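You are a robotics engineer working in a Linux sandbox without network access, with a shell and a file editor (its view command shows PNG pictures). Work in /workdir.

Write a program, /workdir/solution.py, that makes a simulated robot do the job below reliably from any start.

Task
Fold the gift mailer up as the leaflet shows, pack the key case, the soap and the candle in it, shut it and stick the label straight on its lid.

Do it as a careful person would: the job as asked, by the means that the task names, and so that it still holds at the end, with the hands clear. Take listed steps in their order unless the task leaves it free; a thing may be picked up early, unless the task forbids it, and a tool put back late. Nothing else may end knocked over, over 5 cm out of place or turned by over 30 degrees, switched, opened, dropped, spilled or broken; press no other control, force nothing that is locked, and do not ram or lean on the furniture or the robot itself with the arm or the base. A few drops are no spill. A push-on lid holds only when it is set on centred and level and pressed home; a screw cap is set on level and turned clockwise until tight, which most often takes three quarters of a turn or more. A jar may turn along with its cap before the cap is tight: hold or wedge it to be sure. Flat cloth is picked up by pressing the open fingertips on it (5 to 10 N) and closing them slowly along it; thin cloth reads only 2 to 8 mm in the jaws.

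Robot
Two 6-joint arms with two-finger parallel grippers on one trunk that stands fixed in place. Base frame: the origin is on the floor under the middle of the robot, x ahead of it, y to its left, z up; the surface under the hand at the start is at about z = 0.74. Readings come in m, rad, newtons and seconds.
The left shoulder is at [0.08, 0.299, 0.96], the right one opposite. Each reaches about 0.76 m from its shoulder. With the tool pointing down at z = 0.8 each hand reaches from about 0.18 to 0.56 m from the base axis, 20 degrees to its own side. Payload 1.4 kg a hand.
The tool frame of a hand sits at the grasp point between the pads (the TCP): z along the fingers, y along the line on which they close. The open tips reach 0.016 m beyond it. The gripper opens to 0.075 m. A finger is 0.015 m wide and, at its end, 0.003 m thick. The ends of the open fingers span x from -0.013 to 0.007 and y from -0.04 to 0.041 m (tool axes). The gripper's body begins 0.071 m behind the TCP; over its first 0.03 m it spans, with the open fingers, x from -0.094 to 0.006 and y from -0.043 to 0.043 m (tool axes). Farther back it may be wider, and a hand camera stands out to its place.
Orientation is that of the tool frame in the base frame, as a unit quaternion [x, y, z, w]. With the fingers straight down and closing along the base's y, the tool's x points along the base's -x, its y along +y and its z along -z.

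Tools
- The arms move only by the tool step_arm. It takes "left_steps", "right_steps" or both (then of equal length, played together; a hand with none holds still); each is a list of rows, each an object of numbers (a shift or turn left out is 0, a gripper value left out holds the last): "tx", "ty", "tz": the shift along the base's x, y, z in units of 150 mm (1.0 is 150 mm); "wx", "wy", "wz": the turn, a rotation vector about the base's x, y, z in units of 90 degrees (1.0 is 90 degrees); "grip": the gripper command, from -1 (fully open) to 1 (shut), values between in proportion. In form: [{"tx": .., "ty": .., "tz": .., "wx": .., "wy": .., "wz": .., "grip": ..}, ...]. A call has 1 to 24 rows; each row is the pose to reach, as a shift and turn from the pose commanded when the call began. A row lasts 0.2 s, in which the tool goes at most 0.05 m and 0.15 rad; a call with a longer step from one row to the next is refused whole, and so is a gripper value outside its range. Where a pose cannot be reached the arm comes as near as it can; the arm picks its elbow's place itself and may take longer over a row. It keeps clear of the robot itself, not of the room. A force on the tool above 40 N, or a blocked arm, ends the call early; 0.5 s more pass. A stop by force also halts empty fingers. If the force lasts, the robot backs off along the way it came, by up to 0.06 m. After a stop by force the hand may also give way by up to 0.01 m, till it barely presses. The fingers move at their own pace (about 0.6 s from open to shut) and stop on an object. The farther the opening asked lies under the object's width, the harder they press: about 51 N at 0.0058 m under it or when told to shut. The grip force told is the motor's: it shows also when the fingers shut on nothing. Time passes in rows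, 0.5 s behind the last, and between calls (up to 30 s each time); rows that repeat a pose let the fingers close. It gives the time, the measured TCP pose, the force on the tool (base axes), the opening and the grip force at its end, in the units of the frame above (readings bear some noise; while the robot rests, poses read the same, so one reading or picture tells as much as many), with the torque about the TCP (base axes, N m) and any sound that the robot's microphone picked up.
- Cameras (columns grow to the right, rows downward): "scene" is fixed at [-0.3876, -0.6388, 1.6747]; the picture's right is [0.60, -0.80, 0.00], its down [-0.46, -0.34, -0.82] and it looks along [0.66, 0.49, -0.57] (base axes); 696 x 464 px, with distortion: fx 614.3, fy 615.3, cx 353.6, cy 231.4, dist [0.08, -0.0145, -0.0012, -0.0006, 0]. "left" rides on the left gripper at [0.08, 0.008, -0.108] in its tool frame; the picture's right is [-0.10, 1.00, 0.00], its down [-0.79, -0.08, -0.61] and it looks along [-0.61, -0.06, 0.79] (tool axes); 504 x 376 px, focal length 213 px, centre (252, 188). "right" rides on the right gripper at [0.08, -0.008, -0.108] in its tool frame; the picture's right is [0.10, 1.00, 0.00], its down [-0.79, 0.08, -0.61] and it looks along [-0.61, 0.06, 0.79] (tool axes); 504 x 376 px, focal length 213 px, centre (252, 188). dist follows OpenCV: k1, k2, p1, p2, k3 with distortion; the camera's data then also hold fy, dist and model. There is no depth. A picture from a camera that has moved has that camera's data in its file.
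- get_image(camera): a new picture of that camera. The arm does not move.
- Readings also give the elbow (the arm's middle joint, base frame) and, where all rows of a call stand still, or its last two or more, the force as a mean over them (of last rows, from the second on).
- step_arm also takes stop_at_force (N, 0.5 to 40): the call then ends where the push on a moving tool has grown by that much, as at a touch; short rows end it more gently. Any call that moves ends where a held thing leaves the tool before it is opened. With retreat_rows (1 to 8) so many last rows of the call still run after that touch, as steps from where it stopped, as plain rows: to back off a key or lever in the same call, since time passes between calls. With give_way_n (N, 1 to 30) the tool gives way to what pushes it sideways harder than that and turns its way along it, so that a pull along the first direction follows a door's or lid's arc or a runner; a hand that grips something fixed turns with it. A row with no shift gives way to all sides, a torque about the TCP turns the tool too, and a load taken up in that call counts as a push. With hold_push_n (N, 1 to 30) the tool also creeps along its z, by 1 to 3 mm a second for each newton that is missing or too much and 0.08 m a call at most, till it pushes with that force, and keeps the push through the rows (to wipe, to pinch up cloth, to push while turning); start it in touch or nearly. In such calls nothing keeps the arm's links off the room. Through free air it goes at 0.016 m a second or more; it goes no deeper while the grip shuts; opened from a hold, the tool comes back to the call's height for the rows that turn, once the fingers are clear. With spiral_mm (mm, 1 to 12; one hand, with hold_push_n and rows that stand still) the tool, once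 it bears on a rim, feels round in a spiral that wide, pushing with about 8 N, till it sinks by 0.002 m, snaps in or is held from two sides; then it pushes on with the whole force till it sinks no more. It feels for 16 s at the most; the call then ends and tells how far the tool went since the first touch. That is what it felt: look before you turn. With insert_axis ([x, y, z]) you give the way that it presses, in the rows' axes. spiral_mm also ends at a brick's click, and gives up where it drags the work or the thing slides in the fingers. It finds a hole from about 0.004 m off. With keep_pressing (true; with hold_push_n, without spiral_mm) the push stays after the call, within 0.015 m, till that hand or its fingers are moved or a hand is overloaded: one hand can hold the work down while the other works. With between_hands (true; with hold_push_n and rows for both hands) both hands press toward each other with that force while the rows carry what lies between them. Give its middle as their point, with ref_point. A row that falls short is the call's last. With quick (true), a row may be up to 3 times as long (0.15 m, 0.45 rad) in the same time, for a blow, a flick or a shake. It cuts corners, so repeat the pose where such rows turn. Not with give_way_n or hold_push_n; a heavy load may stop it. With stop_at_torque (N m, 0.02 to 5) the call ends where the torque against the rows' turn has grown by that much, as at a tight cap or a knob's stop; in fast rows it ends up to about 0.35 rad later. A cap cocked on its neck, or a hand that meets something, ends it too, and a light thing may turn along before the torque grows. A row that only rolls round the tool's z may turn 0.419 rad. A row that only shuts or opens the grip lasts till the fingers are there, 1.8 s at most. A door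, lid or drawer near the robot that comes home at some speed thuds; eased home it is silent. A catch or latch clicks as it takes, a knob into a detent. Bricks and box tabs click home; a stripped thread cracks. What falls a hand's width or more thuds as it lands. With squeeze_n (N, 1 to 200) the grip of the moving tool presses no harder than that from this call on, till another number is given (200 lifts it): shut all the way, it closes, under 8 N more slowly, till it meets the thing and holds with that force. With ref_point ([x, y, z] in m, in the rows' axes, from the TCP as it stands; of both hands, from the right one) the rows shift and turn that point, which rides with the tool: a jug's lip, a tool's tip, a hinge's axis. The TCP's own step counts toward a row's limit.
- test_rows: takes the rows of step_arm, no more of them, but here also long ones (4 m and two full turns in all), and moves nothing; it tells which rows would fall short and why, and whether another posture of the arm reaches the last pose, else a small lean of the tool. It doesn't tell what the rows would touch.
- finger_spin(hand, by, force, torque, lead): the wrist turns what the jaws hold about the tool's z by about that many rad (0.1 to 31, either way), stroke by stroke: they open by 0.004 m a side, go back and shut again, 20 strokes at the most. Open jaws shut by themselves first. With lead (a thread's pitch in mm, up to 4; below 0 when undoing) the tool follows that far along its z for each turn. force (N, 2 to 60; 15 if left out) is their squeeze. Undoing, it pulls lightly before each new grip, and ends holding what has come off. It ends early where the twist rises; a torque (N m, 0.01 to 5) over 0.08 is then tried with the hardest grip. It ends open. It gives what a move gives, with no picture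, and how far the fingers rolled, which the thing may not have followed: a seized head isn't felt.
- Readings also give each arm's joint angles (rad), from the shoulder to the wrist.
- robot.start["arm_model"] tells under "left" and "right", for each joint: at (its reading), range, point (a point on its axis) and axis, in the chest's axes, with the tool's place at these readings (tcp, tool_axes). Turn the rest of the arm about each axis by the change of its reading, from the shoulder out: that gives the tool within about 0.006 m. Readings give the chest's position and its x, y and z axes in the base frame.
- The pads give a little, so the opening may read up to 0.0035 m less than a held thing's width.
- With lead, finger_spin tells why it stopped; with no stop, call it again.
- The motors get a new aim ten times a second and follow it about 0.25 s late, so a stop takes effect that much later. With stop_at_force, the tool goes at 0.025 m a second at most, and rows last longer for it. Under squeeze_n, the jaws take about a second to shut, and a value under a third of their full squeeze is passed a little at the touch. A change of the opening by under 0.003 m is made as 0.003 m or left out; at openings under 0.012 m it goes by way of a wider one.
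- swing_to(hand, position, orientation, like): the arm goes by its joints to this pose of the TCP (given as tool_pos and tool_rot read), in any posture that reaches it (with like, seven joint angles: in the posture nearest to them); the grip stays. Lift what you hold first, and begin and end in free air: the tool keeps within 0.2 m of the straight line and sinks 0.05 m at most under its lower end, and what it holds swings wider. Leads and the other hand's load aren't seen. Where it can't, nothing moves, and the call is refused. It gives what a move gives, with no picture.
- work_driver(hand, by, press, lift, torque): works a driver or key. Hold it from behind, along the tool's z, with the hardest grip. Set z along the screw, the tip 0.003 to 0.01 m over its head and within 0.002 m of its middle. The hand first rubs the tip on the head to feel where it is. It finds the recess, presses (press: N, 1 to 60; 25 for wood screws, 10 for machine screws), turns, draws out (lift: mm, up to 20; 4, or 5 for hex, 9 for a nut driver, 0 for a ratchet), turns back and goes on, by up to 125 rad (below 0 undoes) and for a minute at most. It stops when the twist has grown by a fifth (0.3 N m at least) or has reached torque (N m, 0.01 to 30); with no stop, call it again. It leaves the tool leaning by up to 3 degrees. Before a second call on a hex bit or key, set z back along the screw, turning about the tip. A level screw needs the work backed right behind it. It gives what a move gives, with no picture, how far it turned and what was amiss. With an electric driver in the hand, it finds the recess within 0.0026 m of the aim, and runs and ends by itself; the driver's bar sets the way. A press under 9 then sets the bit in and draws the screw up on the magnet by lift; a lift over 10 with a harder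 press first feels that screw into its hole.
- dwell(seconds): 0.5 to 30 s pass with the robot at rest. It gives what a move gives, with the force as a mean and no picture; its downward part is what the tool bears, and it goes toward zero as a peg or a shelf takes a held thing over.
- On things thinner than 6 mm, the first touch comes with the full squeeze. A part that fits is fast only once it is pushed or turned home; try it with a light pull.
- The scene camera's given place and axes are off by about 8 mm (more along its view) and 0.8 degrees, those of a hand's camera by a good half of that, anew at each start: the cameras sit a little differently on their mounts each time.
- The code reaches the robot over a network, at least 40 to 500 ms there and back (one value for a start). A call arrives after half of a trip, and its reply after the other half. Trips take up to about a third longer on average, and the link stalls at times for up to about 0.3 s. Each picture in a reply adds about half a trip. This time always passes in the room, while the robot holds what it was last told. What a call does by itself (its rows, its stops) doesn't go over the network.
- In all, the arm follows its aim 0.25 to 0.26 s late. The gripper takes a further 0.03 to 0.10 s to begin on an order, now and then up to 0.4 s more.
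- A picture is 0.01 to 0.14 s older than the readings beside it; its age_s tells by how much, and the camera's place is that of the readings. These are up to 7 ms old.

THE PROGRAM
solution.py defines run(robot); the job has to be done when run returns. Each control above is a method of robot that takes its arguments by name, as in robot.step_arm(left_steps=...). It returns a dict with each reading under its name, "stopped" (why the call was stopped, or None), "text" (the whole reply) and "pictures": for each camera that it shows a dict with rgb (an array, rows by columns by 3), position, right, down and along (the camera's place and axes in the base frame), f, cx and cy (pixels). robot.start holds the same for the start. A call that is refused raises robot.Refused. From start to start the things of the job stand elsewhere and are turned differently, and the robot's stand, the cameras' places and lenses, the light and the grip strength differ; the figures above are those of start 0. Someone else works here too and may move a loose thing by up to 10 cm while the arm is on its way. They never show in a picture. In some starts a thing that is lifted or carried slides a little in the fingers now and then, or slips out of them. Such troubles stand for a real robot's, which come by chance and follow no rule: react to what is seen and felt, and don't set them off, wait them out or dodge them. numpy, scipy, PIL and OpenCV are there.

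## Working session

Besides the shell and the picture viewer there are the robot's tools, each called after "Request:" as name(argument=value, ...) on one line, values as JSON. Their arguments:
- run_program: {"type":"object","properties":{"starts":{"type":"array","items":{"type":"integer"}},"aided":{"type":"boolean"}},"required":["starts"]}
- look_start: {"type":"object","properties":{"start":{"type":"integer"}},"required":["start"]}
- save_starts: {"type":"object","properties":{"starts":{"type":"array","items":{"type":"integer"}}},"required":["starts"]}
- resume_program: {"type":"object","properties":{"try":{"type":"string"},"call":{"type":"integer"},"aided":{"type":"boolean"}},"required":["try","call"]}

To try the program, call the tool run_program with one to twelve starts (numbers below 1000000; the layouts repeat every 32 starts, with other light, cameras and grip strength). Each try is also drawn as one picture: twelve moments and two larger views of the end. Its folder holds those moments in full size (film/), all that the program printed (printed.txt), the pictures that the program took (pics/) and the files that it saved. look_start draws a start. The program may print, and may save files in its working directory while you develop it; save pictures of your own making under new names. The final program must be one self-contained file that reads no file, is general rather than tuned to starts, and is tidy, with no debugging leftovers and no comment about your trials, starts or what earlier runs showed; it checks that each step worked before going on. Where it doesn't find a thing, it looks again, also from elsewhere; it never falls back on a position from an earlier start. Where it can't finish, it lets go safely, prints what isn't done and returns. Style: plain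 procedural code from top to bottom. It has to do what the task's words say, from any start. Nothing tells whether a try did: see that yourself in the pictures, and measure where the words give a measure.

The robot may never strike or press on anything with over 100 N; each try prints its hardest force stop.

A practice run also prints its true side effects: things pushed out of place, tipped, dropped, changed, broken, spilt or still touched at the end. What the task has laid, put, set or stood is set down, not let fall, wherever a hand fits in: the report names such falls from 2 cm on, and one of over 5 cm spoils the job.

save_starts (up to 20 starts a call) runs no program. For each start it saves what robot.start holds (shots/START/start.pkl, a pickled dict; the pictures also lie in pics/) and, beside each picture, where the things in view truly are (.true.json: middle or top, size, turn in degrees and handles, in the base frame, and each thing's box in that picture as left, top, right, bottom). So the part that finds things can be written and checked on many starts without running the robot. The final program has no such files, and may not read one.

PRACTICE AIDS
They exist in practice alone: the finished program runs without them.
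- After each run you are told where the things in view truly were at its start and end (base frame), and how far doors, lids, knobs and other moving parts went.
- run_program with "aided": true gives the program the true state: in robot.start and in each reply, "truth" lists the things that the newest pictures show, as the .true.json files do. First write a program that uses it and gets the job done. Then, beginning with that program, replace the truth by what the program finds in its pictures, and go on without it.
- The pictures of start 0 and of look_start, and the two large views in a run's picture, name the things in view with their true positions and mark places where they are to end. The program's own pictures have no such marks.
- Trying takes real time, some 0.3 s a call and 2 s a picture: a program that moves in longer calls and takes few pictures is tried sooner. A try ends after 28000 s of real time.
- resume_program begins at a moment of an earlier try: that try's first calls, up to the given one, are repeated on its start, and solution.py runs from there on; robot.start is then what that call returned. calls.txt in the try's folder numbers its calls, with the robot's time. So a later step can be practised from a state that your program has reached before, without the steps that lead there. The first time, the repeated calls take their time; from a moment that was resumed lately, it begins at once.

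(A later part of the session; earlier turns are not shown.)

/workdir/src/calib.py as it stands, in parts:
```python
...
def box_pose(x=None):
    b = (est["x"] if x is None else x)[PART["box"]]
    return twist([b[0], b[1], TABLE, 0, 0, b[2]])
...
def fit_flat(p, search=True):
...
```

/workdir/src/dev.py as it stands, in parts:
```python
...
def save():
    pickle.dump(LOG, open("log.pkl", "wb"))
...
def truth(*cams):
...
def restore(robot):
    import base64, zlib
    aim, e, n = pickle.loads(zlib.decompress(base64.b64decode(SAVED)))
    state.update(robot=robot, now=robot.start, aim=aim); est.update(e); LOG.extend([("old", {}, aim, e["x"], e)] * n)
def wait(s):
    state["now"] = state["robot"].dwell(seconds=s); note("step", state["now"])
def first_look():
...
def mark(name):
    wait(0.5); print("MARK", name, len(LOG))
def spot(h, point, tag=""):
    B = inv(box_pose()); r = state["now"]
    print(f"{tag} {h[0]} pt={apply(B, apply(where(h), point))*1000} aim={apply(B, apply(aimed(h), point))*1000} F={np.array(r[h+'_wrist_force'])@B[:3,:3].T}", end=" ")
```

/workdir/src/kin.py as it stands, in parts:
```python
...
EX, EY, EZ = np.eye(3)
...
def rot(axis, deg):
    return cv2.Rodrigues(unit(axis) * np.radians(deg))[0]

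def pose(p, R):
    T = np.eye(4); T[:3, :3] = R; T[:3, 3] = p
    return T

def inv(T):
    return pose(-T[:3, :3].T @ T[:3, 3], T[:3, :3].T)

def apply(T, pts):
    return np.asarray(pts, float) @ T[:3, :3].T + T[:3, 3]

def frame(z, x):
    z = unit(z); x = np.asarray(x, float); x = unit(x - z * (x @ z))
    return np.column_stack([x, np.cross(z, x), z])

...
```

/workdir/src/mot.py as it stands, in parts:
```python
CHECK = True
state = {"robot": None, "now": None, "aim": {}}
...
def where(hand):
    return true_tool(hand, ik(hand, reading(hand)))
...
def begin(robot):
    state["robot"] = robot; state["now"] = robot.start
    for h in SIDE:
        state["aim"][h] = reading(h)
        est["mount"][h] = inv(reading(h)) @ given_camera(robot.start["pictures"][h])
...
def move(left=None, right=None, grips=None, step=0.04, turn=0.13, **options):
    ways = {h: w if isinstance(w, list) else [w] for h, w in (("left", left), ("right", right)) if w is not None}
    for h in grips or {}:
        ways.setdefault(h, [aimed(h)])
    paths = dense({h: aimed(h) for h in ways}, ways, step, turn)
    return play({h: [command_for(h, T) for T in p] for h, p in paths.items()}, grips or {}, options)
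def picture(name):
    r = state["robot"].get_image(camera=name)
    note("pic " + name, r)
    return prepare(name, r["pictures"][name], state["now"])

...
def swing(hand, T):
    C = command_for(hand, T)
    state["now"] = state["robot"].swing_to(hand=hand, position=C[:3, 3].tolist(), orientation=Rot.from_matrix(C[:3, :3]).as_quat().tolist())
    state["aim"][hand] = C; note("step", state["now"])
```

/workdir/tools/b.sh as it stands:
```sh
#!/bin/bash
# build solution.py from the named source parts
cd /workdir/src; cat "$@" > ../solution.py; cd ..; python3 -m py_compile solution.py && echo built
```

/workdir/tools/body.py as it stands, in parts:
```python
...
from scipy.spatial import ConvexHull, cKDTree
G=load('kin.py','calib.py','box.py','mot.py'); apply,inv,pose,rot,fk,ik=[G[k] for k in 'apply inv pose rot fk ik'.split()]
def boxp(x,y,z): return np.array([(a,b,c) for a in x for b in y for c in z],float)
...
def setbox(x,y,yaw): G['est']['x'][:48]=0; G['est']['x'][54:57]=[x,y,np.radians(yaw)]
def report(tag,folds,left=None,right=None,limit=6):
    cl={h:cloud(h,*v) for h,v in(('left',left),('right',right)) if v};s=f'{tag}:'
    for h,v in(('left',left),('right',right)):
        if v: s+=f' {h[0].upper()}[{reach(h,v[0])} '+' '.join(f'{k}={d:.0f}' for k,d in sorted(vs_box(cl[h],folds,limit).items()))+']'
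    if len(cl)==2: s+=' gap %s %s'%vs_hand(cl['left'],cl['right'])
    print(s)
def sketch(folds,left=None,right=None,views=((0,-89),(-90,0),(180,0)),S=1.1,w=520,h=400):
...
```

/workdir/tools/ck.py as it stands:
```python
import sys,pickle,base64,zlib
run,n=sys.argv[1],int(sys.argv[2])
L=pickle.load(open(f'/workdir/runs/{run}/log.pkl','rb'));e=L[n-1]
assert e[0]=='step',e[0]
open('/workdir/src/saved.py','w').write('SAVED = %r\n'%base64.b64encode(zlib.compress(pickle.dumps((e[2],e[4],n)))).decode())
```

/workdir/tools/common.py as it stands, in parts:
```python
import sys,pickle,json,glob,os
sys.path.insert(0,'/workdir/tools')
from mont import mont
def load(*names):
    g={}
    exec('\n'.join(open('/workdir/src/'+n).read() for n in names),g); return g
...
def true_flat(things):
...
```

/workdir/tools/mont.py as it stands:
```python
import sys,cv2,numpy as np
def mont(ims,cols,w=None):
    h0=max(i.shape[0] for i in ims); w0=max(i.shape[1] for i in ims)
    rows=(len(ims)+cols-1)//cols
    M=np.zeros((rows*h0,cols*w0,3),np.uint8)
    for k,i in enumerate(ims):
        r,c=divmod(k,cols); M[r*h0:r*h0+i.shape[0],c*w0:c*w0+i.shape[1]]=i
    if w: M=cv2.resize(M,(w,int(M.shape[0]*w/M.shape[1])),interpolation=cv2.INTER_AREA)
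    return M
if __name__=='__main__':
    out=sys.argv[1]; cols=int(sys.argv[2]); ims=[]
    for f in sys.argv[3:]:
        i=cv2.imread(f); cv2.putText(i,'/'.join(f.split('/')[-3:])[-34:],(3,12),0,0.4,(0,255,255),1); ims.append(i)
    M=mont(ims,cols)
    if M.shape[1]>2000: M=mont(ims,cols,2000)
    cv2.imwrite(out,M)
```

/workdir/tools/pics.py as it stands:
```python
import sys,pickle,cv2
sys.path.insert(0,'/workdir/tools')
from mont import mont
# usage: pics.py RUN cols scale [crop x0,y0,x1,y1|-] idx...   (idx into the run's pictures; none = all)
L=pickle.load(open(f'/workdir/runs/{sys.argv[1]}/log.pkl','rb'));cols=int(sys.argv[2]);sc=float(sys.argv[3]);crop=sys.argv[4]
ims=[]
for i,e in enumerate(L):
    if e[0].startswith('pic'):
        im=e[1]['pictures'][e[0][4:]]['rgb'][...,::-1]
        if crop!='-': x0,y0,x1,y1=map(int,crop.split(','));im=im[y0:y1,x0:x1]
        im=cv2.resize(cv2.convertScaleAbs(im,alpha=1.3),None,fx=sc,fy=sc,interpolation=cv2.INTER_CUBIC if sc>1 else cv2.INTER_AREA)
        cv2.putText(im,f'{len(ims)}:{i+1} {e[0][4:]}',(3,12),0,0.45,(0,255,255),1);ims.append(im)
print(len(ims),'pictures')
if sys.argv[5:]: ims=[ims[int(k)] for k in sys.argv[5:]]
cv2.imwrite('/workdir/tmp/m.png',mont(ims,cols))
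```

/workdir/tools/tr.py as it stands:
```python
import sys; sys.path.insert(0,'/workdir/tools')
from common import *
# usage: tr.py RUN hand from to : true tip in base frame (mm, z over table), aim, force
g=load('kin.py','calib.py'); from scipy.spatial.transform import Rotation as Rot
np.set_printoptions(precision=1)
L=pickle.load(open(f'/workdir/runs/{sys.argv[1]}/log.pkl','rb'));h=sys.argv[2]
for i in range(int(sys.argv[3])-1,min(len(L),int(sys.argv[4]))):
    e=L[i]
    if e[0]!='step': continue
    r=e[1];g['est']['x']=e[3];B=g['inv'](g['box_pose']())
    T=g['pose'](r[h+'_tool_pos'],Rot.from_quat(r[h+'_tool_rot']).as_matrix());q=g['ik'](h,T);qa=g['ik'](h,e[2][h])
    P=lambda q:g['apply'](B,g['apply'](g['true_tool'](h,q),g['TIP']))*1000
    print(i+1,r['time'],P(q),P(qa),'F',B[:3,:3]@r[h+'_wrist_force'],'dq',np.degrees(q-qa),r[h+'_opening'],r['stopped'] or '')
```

View /workdir/tmp/m.png

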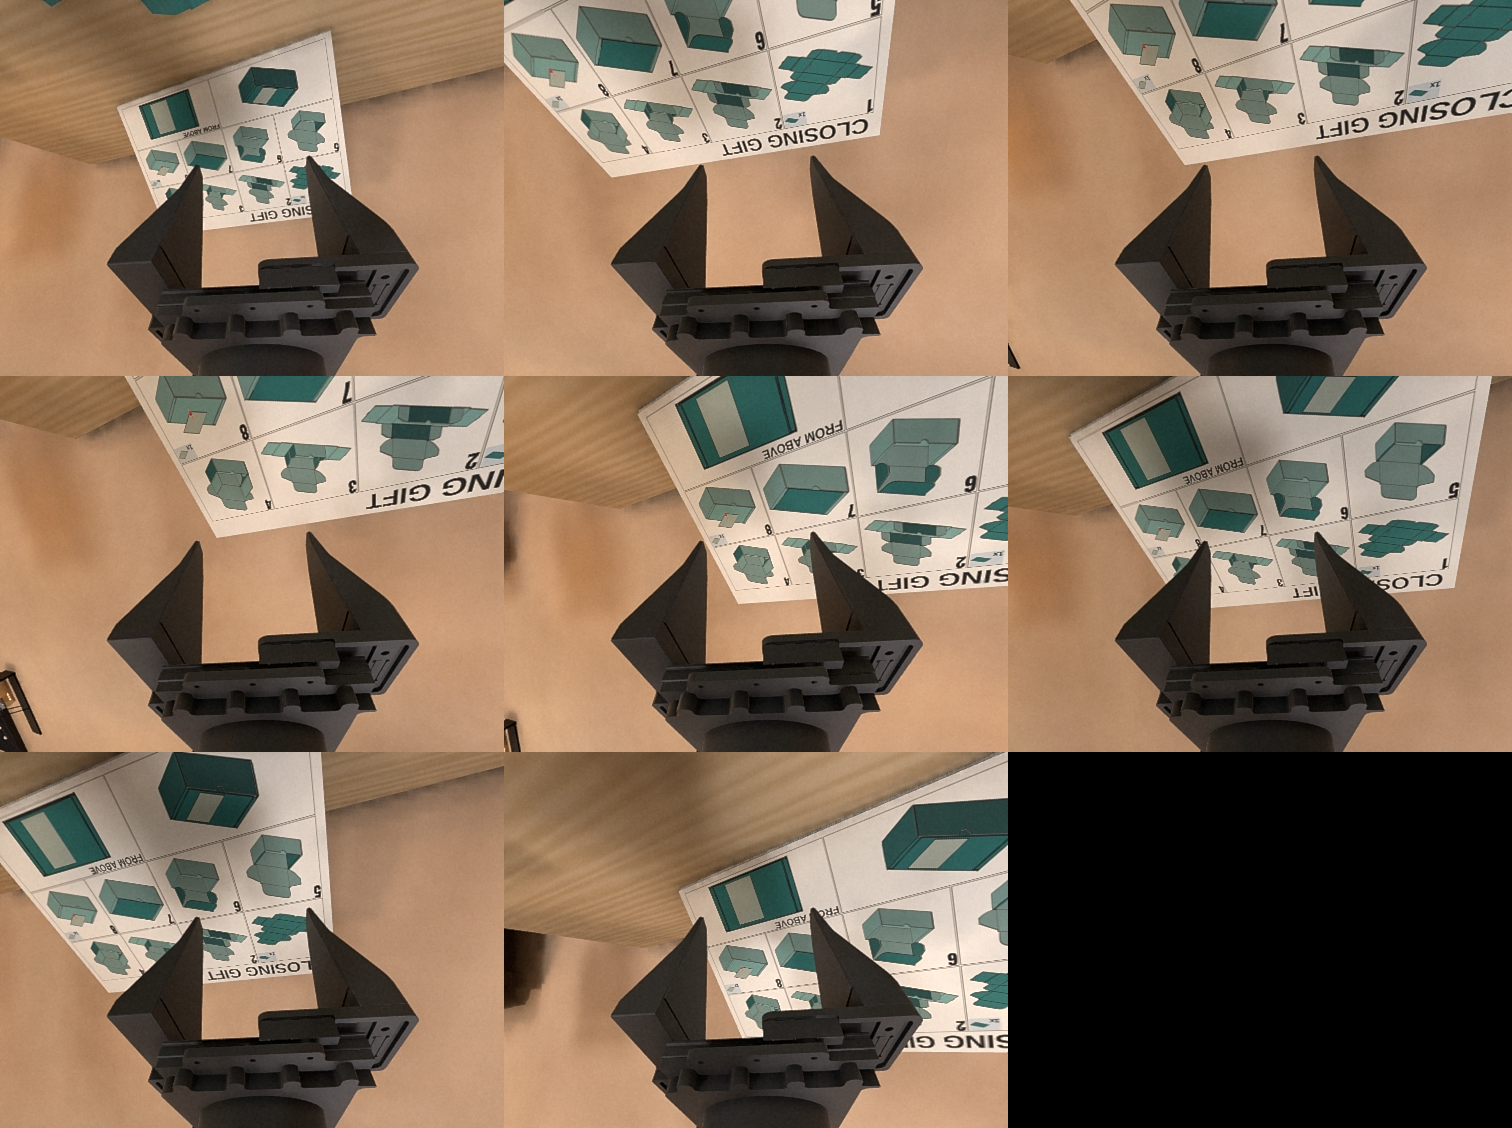

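```bash
cd /workdir; cat > tools/layouts.py <<'E'
import sys; sys.path.insert(0,'/workdir/tools')
from common import *
g=load('kin.py','calib.py');ims=[]
def rect(t,c=None):
    a=np.radians(t['yaw']);R=np.array([[np.cos(a),-np.sin(a)],[np.sin(a),np.cos(a)]]);s=np.array(t['size'][:2])/2
    return np.array(t.get('centre'))[:2]+(np.array([(1,1),(-1,1),(-1,-1),(1,-1)])*s)@R.T
for s in range(32):
    th={}
    for f in glob.glob(f'/workdir/shots/{s}/pics/*.true.json'):
        for t in json.load(open(f))['things']: th[t['name']]=t
    M=true_flat(th.values());im=np.full((200,280,3),255,'u1');U=lambda p:np.round(np.c_[140-(p[:,1]-0.03)*250,200-p[:,0]*250]).astype(np.int32)
    cv2.fillPoly(im,[U(g['BLANK']@M[:2,:2].T+M[:2,3])],(170,170,60))
    for n,c in(('key case',(0,0,160)),('soap',(0,180,0)),('candle',(0,180,220)),('label',(90,90,90))):
        if n in th: cv2.fillPoly(im,[U(rect(th[n]))],c)
    for y in(.3,-.3): cv2.circle(im,tuple(map(int,U(np.array([[.06,y]]))[0])),int(.49*250),(200,200,200))
    cv2.line(im,(0,150),(280,150),(0,0,255));cv2.rectangle(im,(0,0),(279,199),(0,0,0))
    cv2.putText(im,f'{s}: {M[0,3]:.2f} {M[1,3]:.2f} {np.degrees(np.arctan2(M[1,0],M[0,0])):.0f}',(3,14),0,0.5,(0,0,0));ims.append(im)
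cv2.imwrite('/workdir/tmp/m.png',mont(ims,6))
E
python3 tools/layouts.py
```

```text
(no output)
```

View /workdir/tmp/m.png

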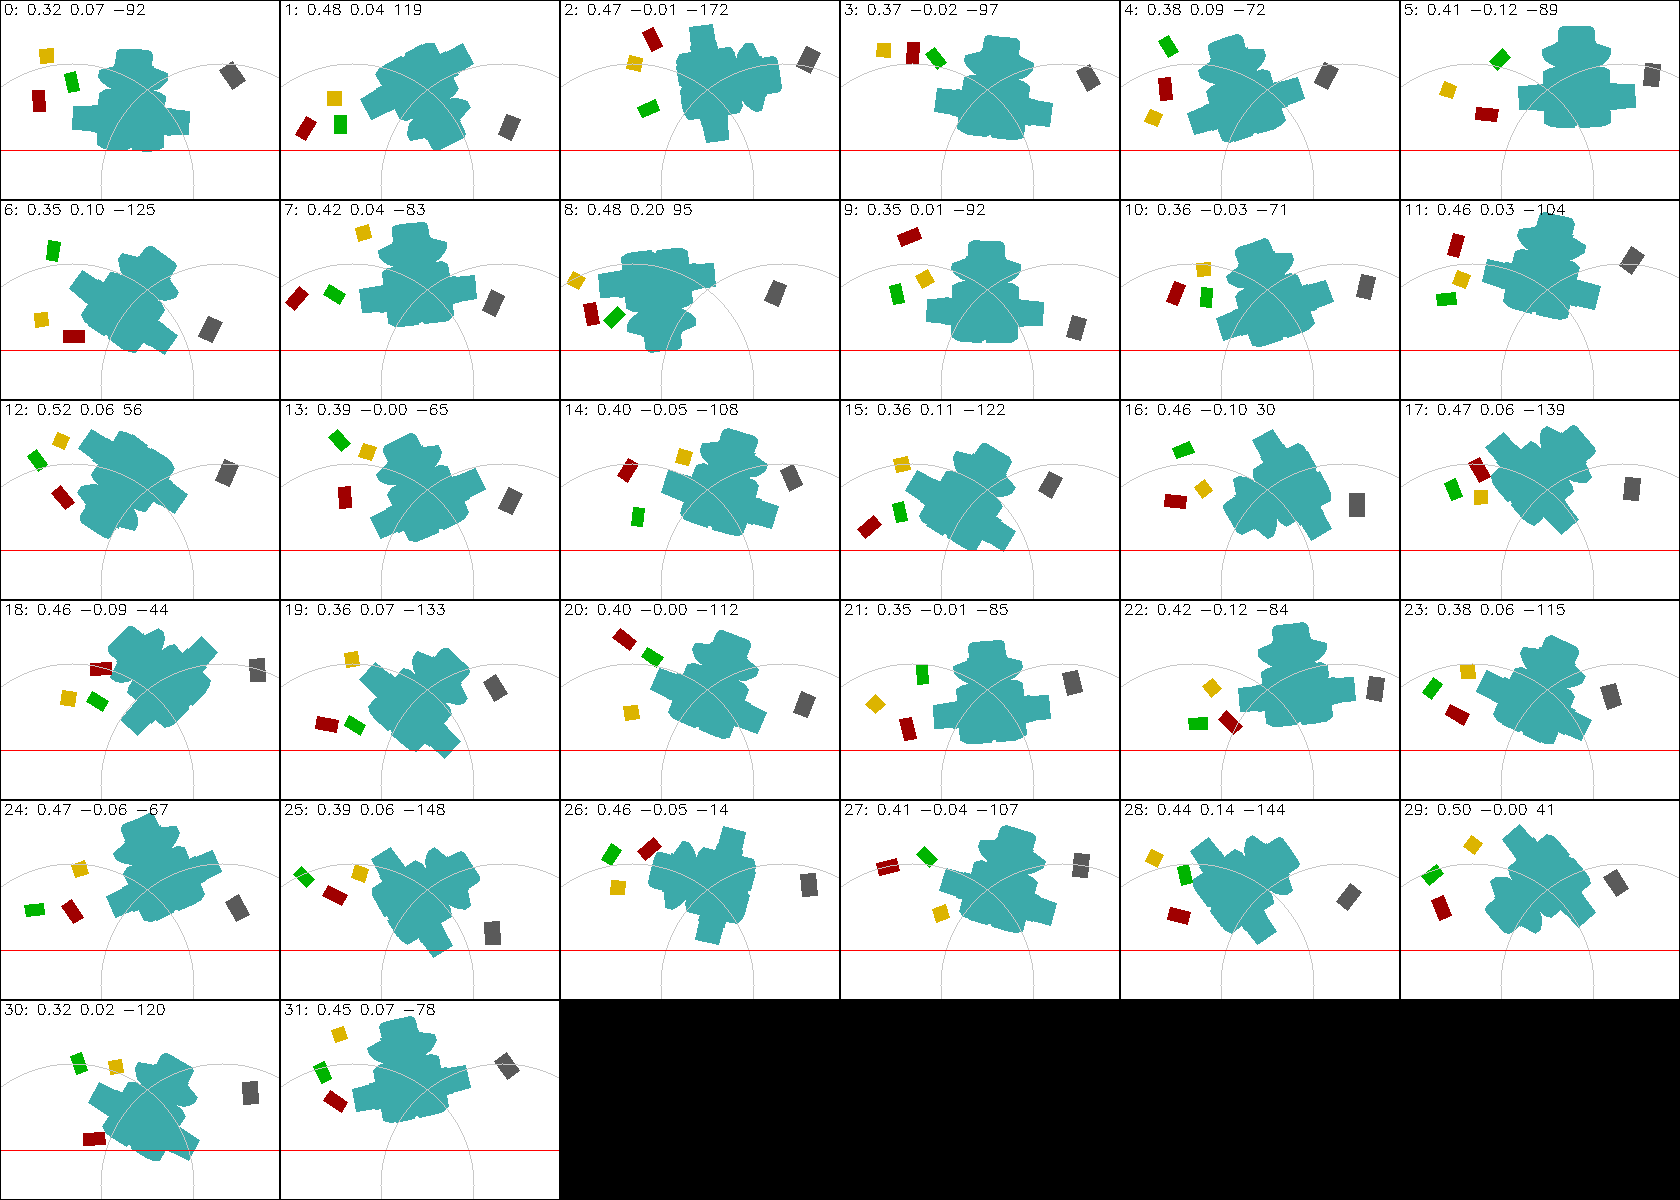

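```bash
cd /workdir; cat >> src/mot.py <<'E'

HAND = {1: "right", -1: "left"}
def hand(s, at, cam, lean=0, tilt=0, point=(1, 0, 16)):
    """Pose that puts a point of the hand at a place in the mailer's frame (mm), told for the right hand and mirrored for the left.
    The camera's side faces the azimuth cam; the hand leans toward that side, then tilts toward its +y finger."""
    R = frame(-EZ, rot(EZ, cam) @ EX) @ rot(EX, tilt) @ rot(EY, -lean)
    T = pose((np.asarray(at, float) - R @ point) / 1000, R)
    return box_pose() @ np.diag([s, 1, 1, 1]) @ T @ np.diag([1, s, 1, 1])
def jaws(mm):
    return 1 - mm / 37.5
def go(s, path, opening=None, **options):
    return move(**{HAND[s]: path}, grips=None if opening is None else {HAND[s]: jaws(opening)}, **options)
def sincos(deg):
    return np.sin(np.radians(deg)), np.cos(np.radians(deg))
E
cat >> src/dev.py <<'E'
def at(s, point=(1, 0, 16), tag=""):
    spot(HAND[s], np.array(point) * [1, s, 1] / 1000, tag)
E
cat >> tools/body.py <<'E'
hand,sincos=G['hand'],G['sincos']
def rep(tag,folds,*hs,limit=6):
    report(tag,folds,limit=limit,**{G['HAND'][s]:(T,o/1000) for s,T,o in hs})
def sk(folds,*hs,**k): return sketch(folds,**{G['HAND'][s]:(T,o/1000) for s,T,o in hs},**k)
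E
cat > tmp/t.py <<'E'
import sys; sys.path.insert(0,'/workdir/tools')
from body import *
for box,s in(((.40,0,-112),-1),((.40,0,-90),1)):
  setbox(*box)
  pin=(-s,hand(-s,(-15,30,2.6),-30,20,-23),0)
  def arc(a,r): si,co=sincos(a); return (28,-51.5-r*co,r*si)
  rep('down',{},pin,(s,hand(s,(28,-128,0),0,0,22,(1,20,16)),40))
  for a in(20,45,66): rep(a,{'front':a},pin,(s,hand(s,arc(a,55),0,0,22,(1,20,16)),40))
  for l in (0,25):
    for a in(66,90,107): rep((l,a),{'front':a},(s,hand(s,arc(a,49),0,l,90-a),2.6))
E
python3 tmp/t.py
```

```text
down: L[ ] R[ tip+/base=0 tip-/base=0] gap 999 
20: L[ f-/front=4 tip-/front=0] R[ tip+/base=0 tip-/base=0] gap 70 rail/camera
45: L[ f-/front=0 tip-/front=0] R[ tip+/base=0 tip-/base=0] gap 62 f+/rail
66: L[ f-/front=0 tip-/front=0] R[ tip+/base=0 tip-/base=0] gap 44 tip+/rail
(0, 66): L[ f+/front=0 f-/front=1 tip+/front=0 tip-/front=1]
(0, 90): L[ f+/front=0 f-/front=0 tip+/front=0 tip-/front=0]
(0, 107): L[ f+/front=0 f-/front=0 tip+/front=0 tip-/front=0]
(25, 66): L[ f+/front=0 f-/front=1 tip+/front=0 tip-/front=1]
(25, 90): L[ f+/front=0 f-/front=0 tip+/front=0 tip-/front=0]
(25, 107): L[ f+/front=0 f-/front=0 tip+/front=0 tip-/front=0]
down: L[ tip+/base=0 tip-/base=0] R[ ] gap 999 
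20: L[ tip+/base=0 tip-/base=0] R[ f+/front=4 tip+/front=0] gap 73 camera/rail
45: L[ tip+/base=0 tip-/base=0] R[ f+/front=0 tip+/front=0] gap 62 rail/f-
66: L[ tip+/base=0 tip-/base=0] R[ f+/front=0 tip+/front=0] gap 42 fore/j5
(0, 66): R[ f+/front=1 f-/front=0 tip+/front=1 tip-/front=0]
(0, 90): R[ f+/front=0 f-/front=0 tip+/front=0 tip-/front=0]
(0, 107): R[ f+/front=0 f-/front=0 tip+/front=0 tip-/front=0]
(25, 66): R[ f+/front=1 f-/front=0 tip+/front=1 tip-/front=0]
(25, 90): R[ f+/front=0 f-/front=0 tip+/front=0 tip-/front=0]
(25, 107): R[ f+/front=0 f-/front=0 tip+/front=0 tip-/front=0]
```

```bash
cd /workdir; cat > src/p1.py <<'E'
def run(robot):
  try:
    begin(robot); first_look(); mark("flat")
    s = -1
    pin = lambda z: hand(-s, (-15, 30, z), -30, 20, -23)
    pad = (1, 20, 16)
    def arc(a, r): si, co = sincos(a); return (28, -51.5 - r * co, r * si)
    S = lambda p: hand(s, p, 0, 0, 22, pad)
    move(**{HAND[-s]: pin(60), HAND[s]: S((28, -130, 60))}, grips={HAND[-s]: 1, HAND[s]: jaws(40)})
    go(-s, pin(10)); go(-s, pin(-0.5), step=0.005); at(-s)
    go(s, S((28, -127, 15))); print(fit_flat(picture(HAND[s])))
    go(s, S((28, -127, 0)), step=0.005); at(s, pad)
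    go(s, S((28, -110, 0)), step=0.001, hold_push_n=1); at(s, pad); print()
    for a, r in ((6, 58), (15, 58), (30, 56), (45, 53), (64, 50)):
        go(s, S(arc(a, r)), step=0.002); at(s, pad); truth("scene")
    G = lambda a, lean=0: hand(s, arc(a, 49), 0, lean, 90 - a)
    go(s, G(62), 0); at(s); print(state["now"][HAND[s] + "_opening"]); truth("scene")
    go(-s, [pin(30), hand(-s, (150, 0, 150), -30, 20, -23)])
    for a in (80, 95, 107, 90):
        go(s, G(a), turn=0.07); at(s); truth(HAND[-s], "scene")
    go(s, G(90), 20); truth(HAND[-s], "scene")
  finally: save()
E
tools/b.sh kin.py calib.py box.py mot.py dev.py p1.py
```

```text
built
```

Request:
run_program(starts=[20], aided=true)

```text
start 20: the program ran to its end; ended at 102 s after 79 calls; force stops 0; side effects: none; picture: runs/022_start20/film.png
truly, at the start (base frame, m): gift mailer middle [0.398, -0.003, 0.741], turned -112.0 degrees; key case middle [0.644, 0.333, 0.748], turned 51.0 degrees; gift mailer inside top [0.402, -0.004, 0.743], turned -112.0 degrees; soap middle [0.573, 0.223, 0.748], turned -123.0 degrees; candle middle [0.351, 0.306, 0.749], turned -173.0 degrees; label middle [0.383, -0.386, 0.815], turned -112.0 degrees; gift mailer right outer wall middle [0.352, -0.116, 0.741], turned to -0.0 degrees (shut 90.0, open 0.0); gift mailer right wall top middle [0.337, -0.152, 0.741], turned to -0.0 degrees (shut 90.0, open 0.0); gift mailer right front ear middle [0.279, -0.07, 0.741], turned to -0.0 degrees (shut 90.0, open 0.0); gift mailer right inner wall middle [0.323, -0.186, 0.741], turned to -0.0 degrees (shut 90.0, open 0.0); gift mailer right back ear middle [0.436, -0.134, 0.741], turned to 0.0 degrees (shut 90.0, open 0.0); gift mailer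 front wall middle [0.319, 0.03, 0.741], turned to 0.0 degrees (shut 90.0, open 0.0); gift mailer back wall middle [0.478, -0.035, 0.741], turned to -0.0 degrees (shut 90.0, open 0.0); gift mailer left front ear middle [0.361, 0.129, 0.741], turned to -0.0 degrees (shut 90.0, open 0.0); gift mailer right lid wing middle [0.517, -0.162, 0.741], turned to 0.0 degrees (shut 90.0, open 0.0); gift mailer left inner wall middle [0.473, 0.18, 0.741], turned to -0.0 degrees (shut 90.0, open 0.0)
truly, at the end (base frame, m): gift mailer middle [0.399, -0.002, 0.741], turned -112.0 degrees; key case middle [0.644, 0.333, 0.748], turned 51.0 degrees; gift mailer inside top [0.402, -0.004, 0.743], turned -112.0 degrees; soap middle [0.573, 0.223, 0.748], turned -123.0 degrees; label middle [0.383, -0.386, 0.815], turned -112.0 degrees; gift mailer front wall middle [0.319, 0.03, 0.742], turned to 1.2 degrees (shut 90.0, open 0.0); gift mailer left front ear middle [0.361, 0.13, 0.742], turned to 0.0 degrees (shut 90.0, open 0.0); gift mailer left outer wall middle [0.445, 0.112, 0.742], turned to 0.0 degrees (shut 90.0, open 0.0); gift mailer right front ear middle [0.279, -0.07, 0.742], turned to -0.0 degrees (shut 90.0, open 0.0); gift mailer back wall middle [0.478, -0.035, 0.742], turned to 0.0 degrees (shut 90.0, open 0.0); gift mailer left wall top middle [0.46, 0.147, 0.742], turned to -0.0 degrees (shut 90.0, open 0.0); gift mailer right wall top middle [0.338, -0.151, 0.742], turned to -0.0 degrees (shut 90.0, open 0.0); gift mailer right outer wall middle [0.352, -0.116, 0.742], turned to 0.0 degrees (shut 90.0, open 0.0); gift mailer right inner wall middle [0.324, -0.185, 0.742], turned to -0.0 degrees (shut 90.0, open 0.0); gift mailer left back ear middle [0.518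, 0.065, 0.742], turned to 0.0 degrees (shut 90.0, open 0.0); gift mailer left inner wall middle [0.474, 0.181, 0.742], turned to -0.0 degrees (shut 90.0, open 0.0)
truly, parts that move: gift mailer right outer wall turns from 90 (shut) to 0 (open) degrees: -0 at the start, -0 to -0 on the way, 0 at the end; gift mailer right wall top turns from 90 (shut) to 0 (open) degrees: -0 at the start, -0 to -0 on the way, -0 at the end; gift mailer right front ear turns from 90 (shut) to 0 (open) degrees: -0 at the start, -0 to -0 on the way, -0 at the end; gift mailer right inner wall turns from 90 (shut) to 0 (open) degrees: -0 at the start, -0 to -0 on the way, -0 at the end; gift mailer right back ear turns from 90 (shut) to 0 (open) degrees: 0 at the start, 0 to 0 on the way, 0 at the end; gift mailer front wall turns from 90 (shut) to 0 (open) degrees: 0 at the start, 0 to 2 on the way, 1.2 at the end; gift mailer back wall turns from 90 (shut) to 0 (open) degrees: -0 at the start, -0 to -0 on the way, 0 at the end; gift mailer left front ear turns from 90 (shut) to 0 (open) degrees: -0 at the start, -0 to -0 on the way, 0 at the end
True True [204.1   0.9   2.3][180.7   0.8   2.4][164.    0.9   0.8][167.5   0.9   4.9][199.7   0.9   1.5][147.    0.9   2.1][121.5   0.8   6. ][396.8  -0.5 247.8]
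MARK flat 26
 r pt=[-15.6  28.3   5. ] aim=[-15.   30.   -0.5] F=[ 4.5 -1.5  8.4] (np.float64(58.329955816422746), np.float64(0.8215486734707429), 4.189972433948711)
 l pt=[ -29.2 -126.3    0.7] aim=[ -28. -127.   -0.] F=[-0.3  0.1  0.8]  l pt=[ -30.8 -118.8    0.8] aim=[ -28. -110.   -0.] F=[-0.2 -4.3  4. ] 
 l pt=[ -30.8 -118.9    3.8] aim=[ -28.  -109.2    6.1] F=[ 0.7 -2.3 -1.8]    truth [0.398, -0.002, 0.741] -112.0 0 {'fw': 2.0}
 l pt=[ -27.5 -108.9   15. ] aim=[ -28.  -107.5   15. ] F=[ 0.2  0.1 -1.3]    truth [0.399, -0.002, 0.741] -112.0 0 {'fw': 1.2}
 l pt=[ -28.8 -100.5   29.4] aim=[ -28. -100.   28.] F=[ 0.6  0.8 -1.1]    truth [0.399, -0.002, 0.741] -112.0 0 {'fw': 1.2}
 l pt=[-29.3 -89.6  39.3] aim=[-28.  -89.   37.5] F=[ 0.  -0.6 -0.7]    truth [0.399, -0.002, 0.741] -112.0 0 {'fw': 1.2}
 l pt=[-29.  -73.9  47. ] aim=[-28.  -73.4  44.9] F=[-1.1 -2.5 -0.3]    truth [0.399, -0.002, 0.741] -112.0 0 {'fw': 1.2}
 l pt=[-28.9 -75.3  43.7] aim=[-28.  -74.5  43.3] F=[ 1.1  1.  -1.5] 0.0
   truth [0.399, -0.002, 0.741] -112.0 0 {'fw': 1.2}
 l pt=[-28.4 -60.8  50. ] aim=[-28.  -60.   48.3] F=[ 1.3  0.4 -1.2]    truth [0.399, -0.002, 0.741] -112.0 0 {'fw': 1.2}
 l pt=[-28.9 -47.1  51.7] aim=[-28.  -47.3  48.8] F=[-1.1 -4.2  0.2]    truth [0.399, -0.002, 0.741] -112.0 0 {'fw': 1.2}
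 l pt=[-29.8 -37.7  49.4] aim=[-28.  -37.2  46.9] F=[-1.3 -5.1  0.7]    truth [0.399, -0.002, 0.741] -112.0 0 {'fw': 1.2}
 l pt=[-28.1 -51.7  50.9] aim=[-28.  -51.5  49. ] F=[ 2.   4.5 -1.6]    truth [0.399, -0.002, 0.741] -112.0 0 {'fw': 1.2}
   truth [0.399, -0.002, 0.741] -112.0 0 {'fw': 1.2}
```

```bash
cd /workdir; sed -n 24,46p runs/022_start20/calls.txt | cut -c1-150; python3 - <<'E'
import pickle
L=pickle.load(open('/workdir/runs/022_start20/log.pkl','rb'))
for i in range(30,50):
    e=L[i];print(i+1,e[0],e[1].get('time'),[t['now'] for t in e[1].get('truth',[]) if t['name']=='gift mailer front wall'], len(e[1].get('pictures',{})))
print(L[39][1]['text'][:1500])
E
```

```text
24 37.2 s test_rows
25 41.6 s step_arm
26 43.5 s dwell
27 44.1 s test_rows
28 48.6 s step_arm
29 49.0 s test_rows
30 50.3 s step_arm
31 50.7 s test_rows
32 52.3 s step_arm
33 52.7 s test_rows
34 54.0 s step_arm
35 54.5 s get_image
36 55.2 s test_rows
37 56.7 s step_arm
38 57.2 s test_rows
39 61.7 s step_arm
40 62.1 s test_rows
41 63.9 s step_arm
42 64.3 s get_image
43 65.0 s test_rows
44 66.9 s step_arm
45 67.4 s get_image
46 68.0 s test_rows
31 test None [0.0] 0
32 step 52.3 [-0.0] 0
33 test None [-0.0] 0
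34 step 54.0 [-0.0] 0
35 pic left None [-0.0] 1
36 test None [-0.0] 0
37 step 56.7 [-0.0] 0
38 test None [-0.0] 0
39 step 61.7 [-0.0] 0
40 test None [-0.0] 0
41 step 63.9 [2.0] 0
42 pic scene None [2.0] 1
43 test None [2.0] 0
44 step 66.9 [1.2] 0
45 pic scene None [1.2] 1
46 test None [1.2] 0
47 step 70.6 [1.2] 0
48 pic scene None [1.2] 1
49 test None [1.2] 0
50 step 74.2 [1.2] 0
every row is in reach
```

```bash
cd /workdir; cat >> src/dev.py <<'E'
def ang(*names):
    t = {k["name"][12:]: k for k in state["now"].get("truth", [])}
    print("<" + " ".join(str(t.get(n, {}).get("now")) for n in names) + ">", end=" ")
def brief(s, point=(1, 0, 16)):
    B = inv(box_pose()); h = HAND[s]; p = apply(B, apply(where(h), np.array(point) * [1, s, 1] / 1000)) * 1000
    F = np.array(state["now"][h + "_wrist_force"]) @ B[:3, :3]
    print("(%.0f %.1f %.1f|%.0f %.0f %.0f)" % (*p, *F), end="")
E
sed -i 's/^CHECK = True/CHECK = False/' src/mot.py
cat > src/p1.py <<'E'
def run(robot):
  try:
    restore(robot)
    s = -1
    pad = (1, 20, 16)
    go(s, hand(s, (28, -127, 15), 0, 0, 22, pad)); fit_flat(picture(HAND[s]))
    for tilt, push, step in ((22, 10, 0.02), (22, 18, 0.02), (22, 18, 0.002), (10, 10, 0.02), (10, 18, 0.02), (33, 12, 0.02), (2, 14, 0.02)):
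        S = lambda y, z: hand(s, (28, y, z), 0, 0, tilt, pad)
        swing(HAND[s], S(-114, 15)); go(s, S(-114, 0)); ang("front wall"); go(s, [S(-114, 12), S(-126, 12), S(-126, 0)], step=0.005)
        print(tilt, push, step, end=" ")
        go(s, S(-120 + push, 0), step=0.001, hold_push_n=1); brief(s, pad)
        go(s, S(-120 + push, 10), step=step); brief(s, pad); ang("front wall")
        wait(3); ang("front wall")
        go(s, [S(-128, 10), S(-128, 20)]); ang("front wall"); print()
  finally: save()
E
python3 tools/ck.py 022_start20 32; tools/b.sh kin.py calib.py box.py mot.py dev.py saved.py p1.py
```

```text
built
```

Request:
resume_program(try="022_start20", call=32, aided=true)

```text
start 20: the program ran to its end; ended at 176 s after 54 calls; force stops 0; side effects: gift box is still touched; picture: runs/023_start20/film.png
truly, at the start (base frame, m): gift mailer middle [0.398, -0.003, 0.741], turned -112.0 degrees; key case middle [0.644, 0.333, 0.748], turned 51.0 degrees; gift mailer inside top [0.402, -0.004, 0.743], turned -112.0 degrees; soap middle [0.573, 0.223, 0.748], turned -123.0 degrees; candle middle [0.351, 0.306, 0.749], turned -173.0 degrees; label middle [0.383, -0.386, 0.815], turned -112.0 degrees; gift mailer right outer wall middle [0.352, -0.116, 0.741], turned to -0.0 degrees (shut 90.0, open 0.0); gift mailer right wall top middle [0.337, -0.152, 0.741], turned to -0.0 degrees (shut 90.0, open 0.0); gift mailer right front ear middle [0.279, -0.07, 0.741], turned to -0.0 degrees (shut 90.0, open 0.0); gift mailer right inner wall middle [0.323, -0.186, 0.741], turned to -0.0 degrees (shut 90.0, open 0.0); gift mailer right back ear middle [0.436, -0.134, 0.741], turned to 0.0 degrees (shut 90.0, open 0.0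); gift mailer front wall middle [0.319, 0.03, 0.741], turned to 0.0 degrees (shut 90.0, open 0.0); gift mailer back wall middle [0.478, -0.035, 0.741], turned to -0.0 degrees (shut 90.0, open 0.0); gift mailer left front ear middle [0.361, 0.129, 0.741], turned to -0.0 degrees (shut 90.0, open 0.0); gift mailer right lid wing middle [0.517, -0.162, 0.741], turned to 0.0 degrees (shut 90.0, open 0.0); gift mailer left inner wall middle [0.473, 0.18, 0.741], turned to -0.0 degrees (shut 90.0, open 0.0)
truly, at the end (base frame, m): gift mailer middle [0.402, 0.0, 0.741], turned -113.0 degrees; key case middle [0.644, 0.333, 0.748], turned 51.0 degrees; gift mailer inside top [0.406, -0.002, 0.743], turned -113.0 degrees; soap middle [0.573, 0.223, 0.748], turned -123.0 degrees; candle middle [0.351, 0.306, 0.749], turned -173.0 degrees; label middle [0.383, -0.386, 0.815], turned -112.0 degrees; gift mailer front wall middle [0.323, 0.033, 0.741], turned to -0.0 degrees (shut 90.0, open 0.0); gift mailer back wall middle [0.481, -0.034, 0.741], turned to 0.0 degrees (shut 90.0, open 0.0); gift mailer left front ear middle [0.367, 0.132, 0.742], turned to 0.1 degrees (shut 90.0, open 0.0); gift mailer left back ear middle [0.522, 0.065, 0.741], turned to 0.0 degrees (shut 90.0, open 0.0); gift mailer left outer wall middle [0.45, 0.113, 0.741], turned to 0.0 degrees (shut 90.0, open 0.0); gift mailer right back ear middle [0.437, -0.133, 0.742], turned to 0.0 degrees (shut 90.0, open 0.0); gift mailer right outer wall middle [0.354, -0.113, 0.742], turned to 0.0 degrees (shut 90.0, open 0.0); gift mailer right front ear middle [0.282, -0.066, 0.742], turned to 0.0 degrees (shut 90.0, open 0.0); gift mailer lid middle [0.559, -0.067, 0.742], turned to -0.0 degrees (shut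 90.0, open 0.0); gift mailer left wall top middle [0.465, 0.148, 0.742], turned to -0.0 degrees (shut 90.0, open 0.0)
truly, parts that move: gift mailer right outer wall turns from 90 (shut) to 0 (open) degrees: -0 at the start, -0 to -0 on the way, 0 at the end; gift mailer right wall top turns from 90 (shut) to 0 (open) degrees: -0 at the start, -0 to -0 on the way, -0 at the end; gift mailer right front ear turns from 90 (shut) to 0 (open) degrees: -0 at the start, -0 to -0 on the way, 0 at the end; gift mailer right inner wall turns from 90 (shut) to 0 (open) degrees: -0 at the start, -0 to -0 on the way, -0 at the end; gift mailer right back ear turns from 90 (shut) to 0 (open) degrees: 0 at the start, 0 to 0 on the way, 0 at the end; gift mailer front wall turns from 90 (shut) to 0 (open) degrees: 0 at the start, -0.1 to 1.1 on the way, -0 at the end; gift mailer back wall turns from 90 (shut) to 0 (open) degrees: -0 at the start, -0 to -0 on the way, 0 at the end; gift mailer left front ear turns from 90 (shut) to 0 (open) degrees: -0 at the start, -0 to 0.1 on the way, 0.1 at the end
<-0.0> 22 10 0.02 (-30 -119.1 1.1|3 3 4)(-28 -115.2 11.0|0 1 -0)<1.1> <1.1> <1.1> 
<-0.0> 22 18 0.02 (-31 -118.2 1.4|4 4 4)(-30 -109.9 12.4|-0 1 -0)<0.8> <0.8> <0.8> 
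<-0.0> 22 18 0.002 (-30 -117.2 1.5|4 4 3)(-29 -106.8 12.7|0 0 -1)<0.9> <0.9> <0.9> 
<-0.0> 10 10 0.02 (-30 -117.4 0.7|3 3 3)(-29 -114.6 7.9|-0 1 -2)<1.1> <1.1> <1.1> 
<-0.0> 10 18 0.02 (-29 -117.0 0.7|5 4 6)(-29 -113.2 7.9|0 0 -3)<0.7> <0.7> <0.7> 
<-0.1> 33 12 0.02 (-30 -116.1 1.5|4 3 4)(-29 -111.1 12.2|-2 1 -1)<0.0> <-0.0> <-0.0> 
<-0.0> 2 14 0.02 (-28 -114.0 3.4|1 3 3)(-26 -107.8 10.0|1 1 -1)<-0.0> <-0.0> <-0.0>
```

```bash
cd /workdir; sed -i 's/F = np.array(state\["now"\]\[h + "_wrist_force"\]) @ B\[:3, :3\]$/F = B[:3, :3] @ state["now"][h + "_wrist_force"]/' src/dev.py; python3 - <<'E'
import pickle
L=pickle.load(open('/workdir/runs/023_start20/log.pkl','rb'))
for i in range(34,56):
    e=L[i];t={k['name'][12:]:k for k in e[1].get('truth',[])};print(i+1,e[0],e[1].get('time'),t['front wall']['now'],t['front wall']['centre'],t.get('',{}).get('tilt'),t.get('',{}).get('centre'))
print(L[38][1]['text'][:1500])
E
python3 tools/tr.py 023_start20 left 35 50; python3 tools/pics.py 022_start20 2 1.4 - 7 8
```

```text
35 step 55.5 -0.0 [0.319, 0.03, 0.741] 0 [0.383, -0.386, 0.815]
36 step 56.6 -0.0 [0.319, 0.03, 0.741] 0 [0.383, -0.386, 0.815]
37 step 59.4 -0.0 [0.319, 0.03, 0.741] 0 [0.383, -0.386, 0.815]
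38 step 63.7 -0.0 [0.319, 0.03, 0.741] 0 [0.383, -0.386, 0.815]
39 step 64.8 1.1 [0.319, 0.03, 0.742] 0 [0.383, -0.386, 0.815]
40 step 68.7 1.1 [0.319, 0.03, 0.742] 0 [0.383, -0.386, 0.815]
41 step 70.0 1.1 [0.319, 0.03, 0.742] 0 [0.383, -0.386, 0.815]
42 step 71.2 1.1 [0.319, 0.03, 0.742] 0 [0.383, -0.386, 0.815]
43 step 72.3 -0.0 [0.319, 0.03, 0.741] 0 [0.383, -0.386, 0.815]
44 step 75.0 -0.0 [0.319, 0.03, 0.741] 0 [0.383, -0.386, 0.815]
45 step 80.8 0.0 [0.32, 0.031, 0.742] 0 [0.383, -0.386, 0.815]
46 step 81.9 -0.0 [0.32, 0.031, 0.741] 0 [0.383, -0.386, 0.815]
47 step 83.1 0.8 [0.32, 0.031, 0.742] 0 [0.383, -0.386, 0.815]
48 step 87.0 0.8 [0.32, 0.031, 0.742] 0 [0.383, -0.386, 0.815]
49 step 88.3 0.8 [0.32, 0.031, 0.742] 0 [0.383, -0.386, 0.815]
50 step 89.5 0.8 [0.32, 0.031, 0.742] 0 [0.383, -0.386, 0.815]
51 step 90.6 -0.0 [0.32, 0.031, 0.741] 0 [0.383, -0.386, 0.815]
52 step 93.3 -0.0 [0.32, 0.031, 0.741] 0 [0.383, -0.386, 0.815]
53 step 99.0 -0.0 [0.321, 0.032, 0.741] 0 [0.383, -0.386, 0.815]
54 step 100.2 -0.0 [0.321, 0.032, 0.741] 0 [0.383, -0.386, 0.815]
55 step 102.3 0.9 [0.322, 0.032, 0.742] 0 [0.383, -0.386, 0.815]
56 step 106.2 0.9 [0.322, 0.032, 0.742] 0 [0.383, -0.386, 0.815]
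time: 64.8
left_tool_pos: [0.3095, 0.0589, 0.7753]
left_tool_rot: [0.798, 0.572, 0.087, 0.17]
left_wrist_force: [-1.1, -0.2, -0.1]
left_moment: [-0.01, 0.06, 0.05]
left_opening: 0.04
left_grip_force: 0.1
left_joint angles: [0.956, 0.431, 0.0, 2.285, 0.082, 1.745, -0.974]
left_elbow: [0.1348, 0.1942, 1.2002]
right_tool_pos: [0.4307, -0.0061, 0.7591]
right_tool_rot: [-0.278, 0.923, 0.251, 0.091]
right_wrist_force: [-1.0, -3.5, 7.3]
right_moment: [0.02, 0.05, 0.04]
right_opening: 0.0
right_grip_force: 35.1
right_joint angles: [0.518, 0.908, 0.0, 1.477, 0.442, 1.124, 0.005]
right_elbow: [0.2581, -0.1869, 1.1219]
left joints allow a turn about the tool's z of: [1.047, -3.142]
chest position: [-0.0001, -0.0, 0.9599]
chest axes: [[1.0, 0.0, 0.0001], [0.0, 1.0, 0.0001], [-0.0001, -0.0001, 1.0]]
35 55.5 [-27.5 -95.   23. ] [-28.  -95.5  22.5] F [-0.5 -1.8  0.9] dq [ 0.2  0.   0.  -0.2  0.5  0.1] 0.04 
36 56.6 [-28.7 -96.   10.7] [-28.  -95.5   7.5] F [ 1.2 -3.  11.2] dq [ 0.2 -0.6  0.1  0.6  0.4  0.1] 0.04 
37 59.4 [ -28.  -108.     8.3] [ -28.  -107.5    7.5] F [-0.5 -1.1  3.6] dq [ 0.2 -0.2  0.1  0.1  0.2 -0. ] 0.04 
38 63.7 [ -29.8 -100.3    8.1] [-28.  -91.5   7.5] F [ 0.  -4.5  3.8] dq [ 0.1 -0.9  0.4  2.  -0.8  0.7] 0.0403 
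39 64.8 [-28.4 -96.5  18.2] [-28.  -91.5  17.5] F [ 0.6 -0.9 -0.1] dq [ 0.1 -0.7  0.4  0.9 -0.6  0.6] 0.04 
40 68.7 [-28.3 -96.3  18.3] [-28.  -91.5  17.5] F [ 0.5 -0.7 -1. ] dq [ 0.1 -0.7  0.4  0.9 -0.6  0.6] 0.04 
41 70.0 [ -27.9 -111.6   28.9] [ -28.  -109.5   27.5] F [ 1.2  0.4 -1.7] dq [ 0.2 -0.6  0.4  0.2 -0.1  0.1] 0.04 
42 71.2 [-28.5 -95.7  23.1] [-28.  -95.5  22.5] F [-0.1 -1.9  2. ] dq [-0.  -0.1  0.   0.2  0.1  0.2] 0.04 
43 72.3 [-29.1 -94.7  10.6] [-28.  -95.5   7.5] F [ 0.4 -5.5 13.4] dq [-0.2 -0.5 -0.3  0.9  0.1  0.1] 0.04 
44 75.0 [ -28.4 -107.5    8.4] [ -28.  -107.5    7.5] F [-0.2 -0.9  4.6] dq [-0.1 -0.2  0.   0.2 -0.1 -0.1] 0.04 
45 80.8 [-31.1 -99.4   8.3] [-28.  -84.4   7.5] F [-0.3 -3.9  0.7] dq [ 0.2 -1.4  0.7  3.4 -1.3  1.1] 0.0403 
46 81.9 [-31.2 -99.3   7.9] [-28.  -83.5   7.5] F [-0.2 -5.7  3.8] dq [ 0.3 -1.3  0.5  3.8 -1.1  1.3] 0.0403 
47 83.1 [-29.8 -91.2  19.4] [-28.  -83.5  17.5] F [ 0.8 -0.6 -0.3] dq [ 0.1 -1.1  0.4  2.  -0.6  0.6] 0.04 
48 87.0 [-28.4 -88.9  20. ] [-28.  -83.5  17.5] F [ 0.3 -0.4 -0.3] dq [ 0.1 -1.1  0.5  1.2 -0.5  0.6] 0.04 
49 88.3 [ -28.2 -110.6   30.9] [ -28.  -109.5   27.5] F [ 0.1  0.  -0.5] dq [-0.  -0.9  0.1  0.8 -0.2 -0.1] 0.04 
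50 89.5 [-28.8 -96.3  22.7] [-28.  -95.5  22.5] F [-0.4 -1.9  1.2] dq [-0.  -0.2  0.2  0.   0.1  0.2] 0.04 
24 pictures
```

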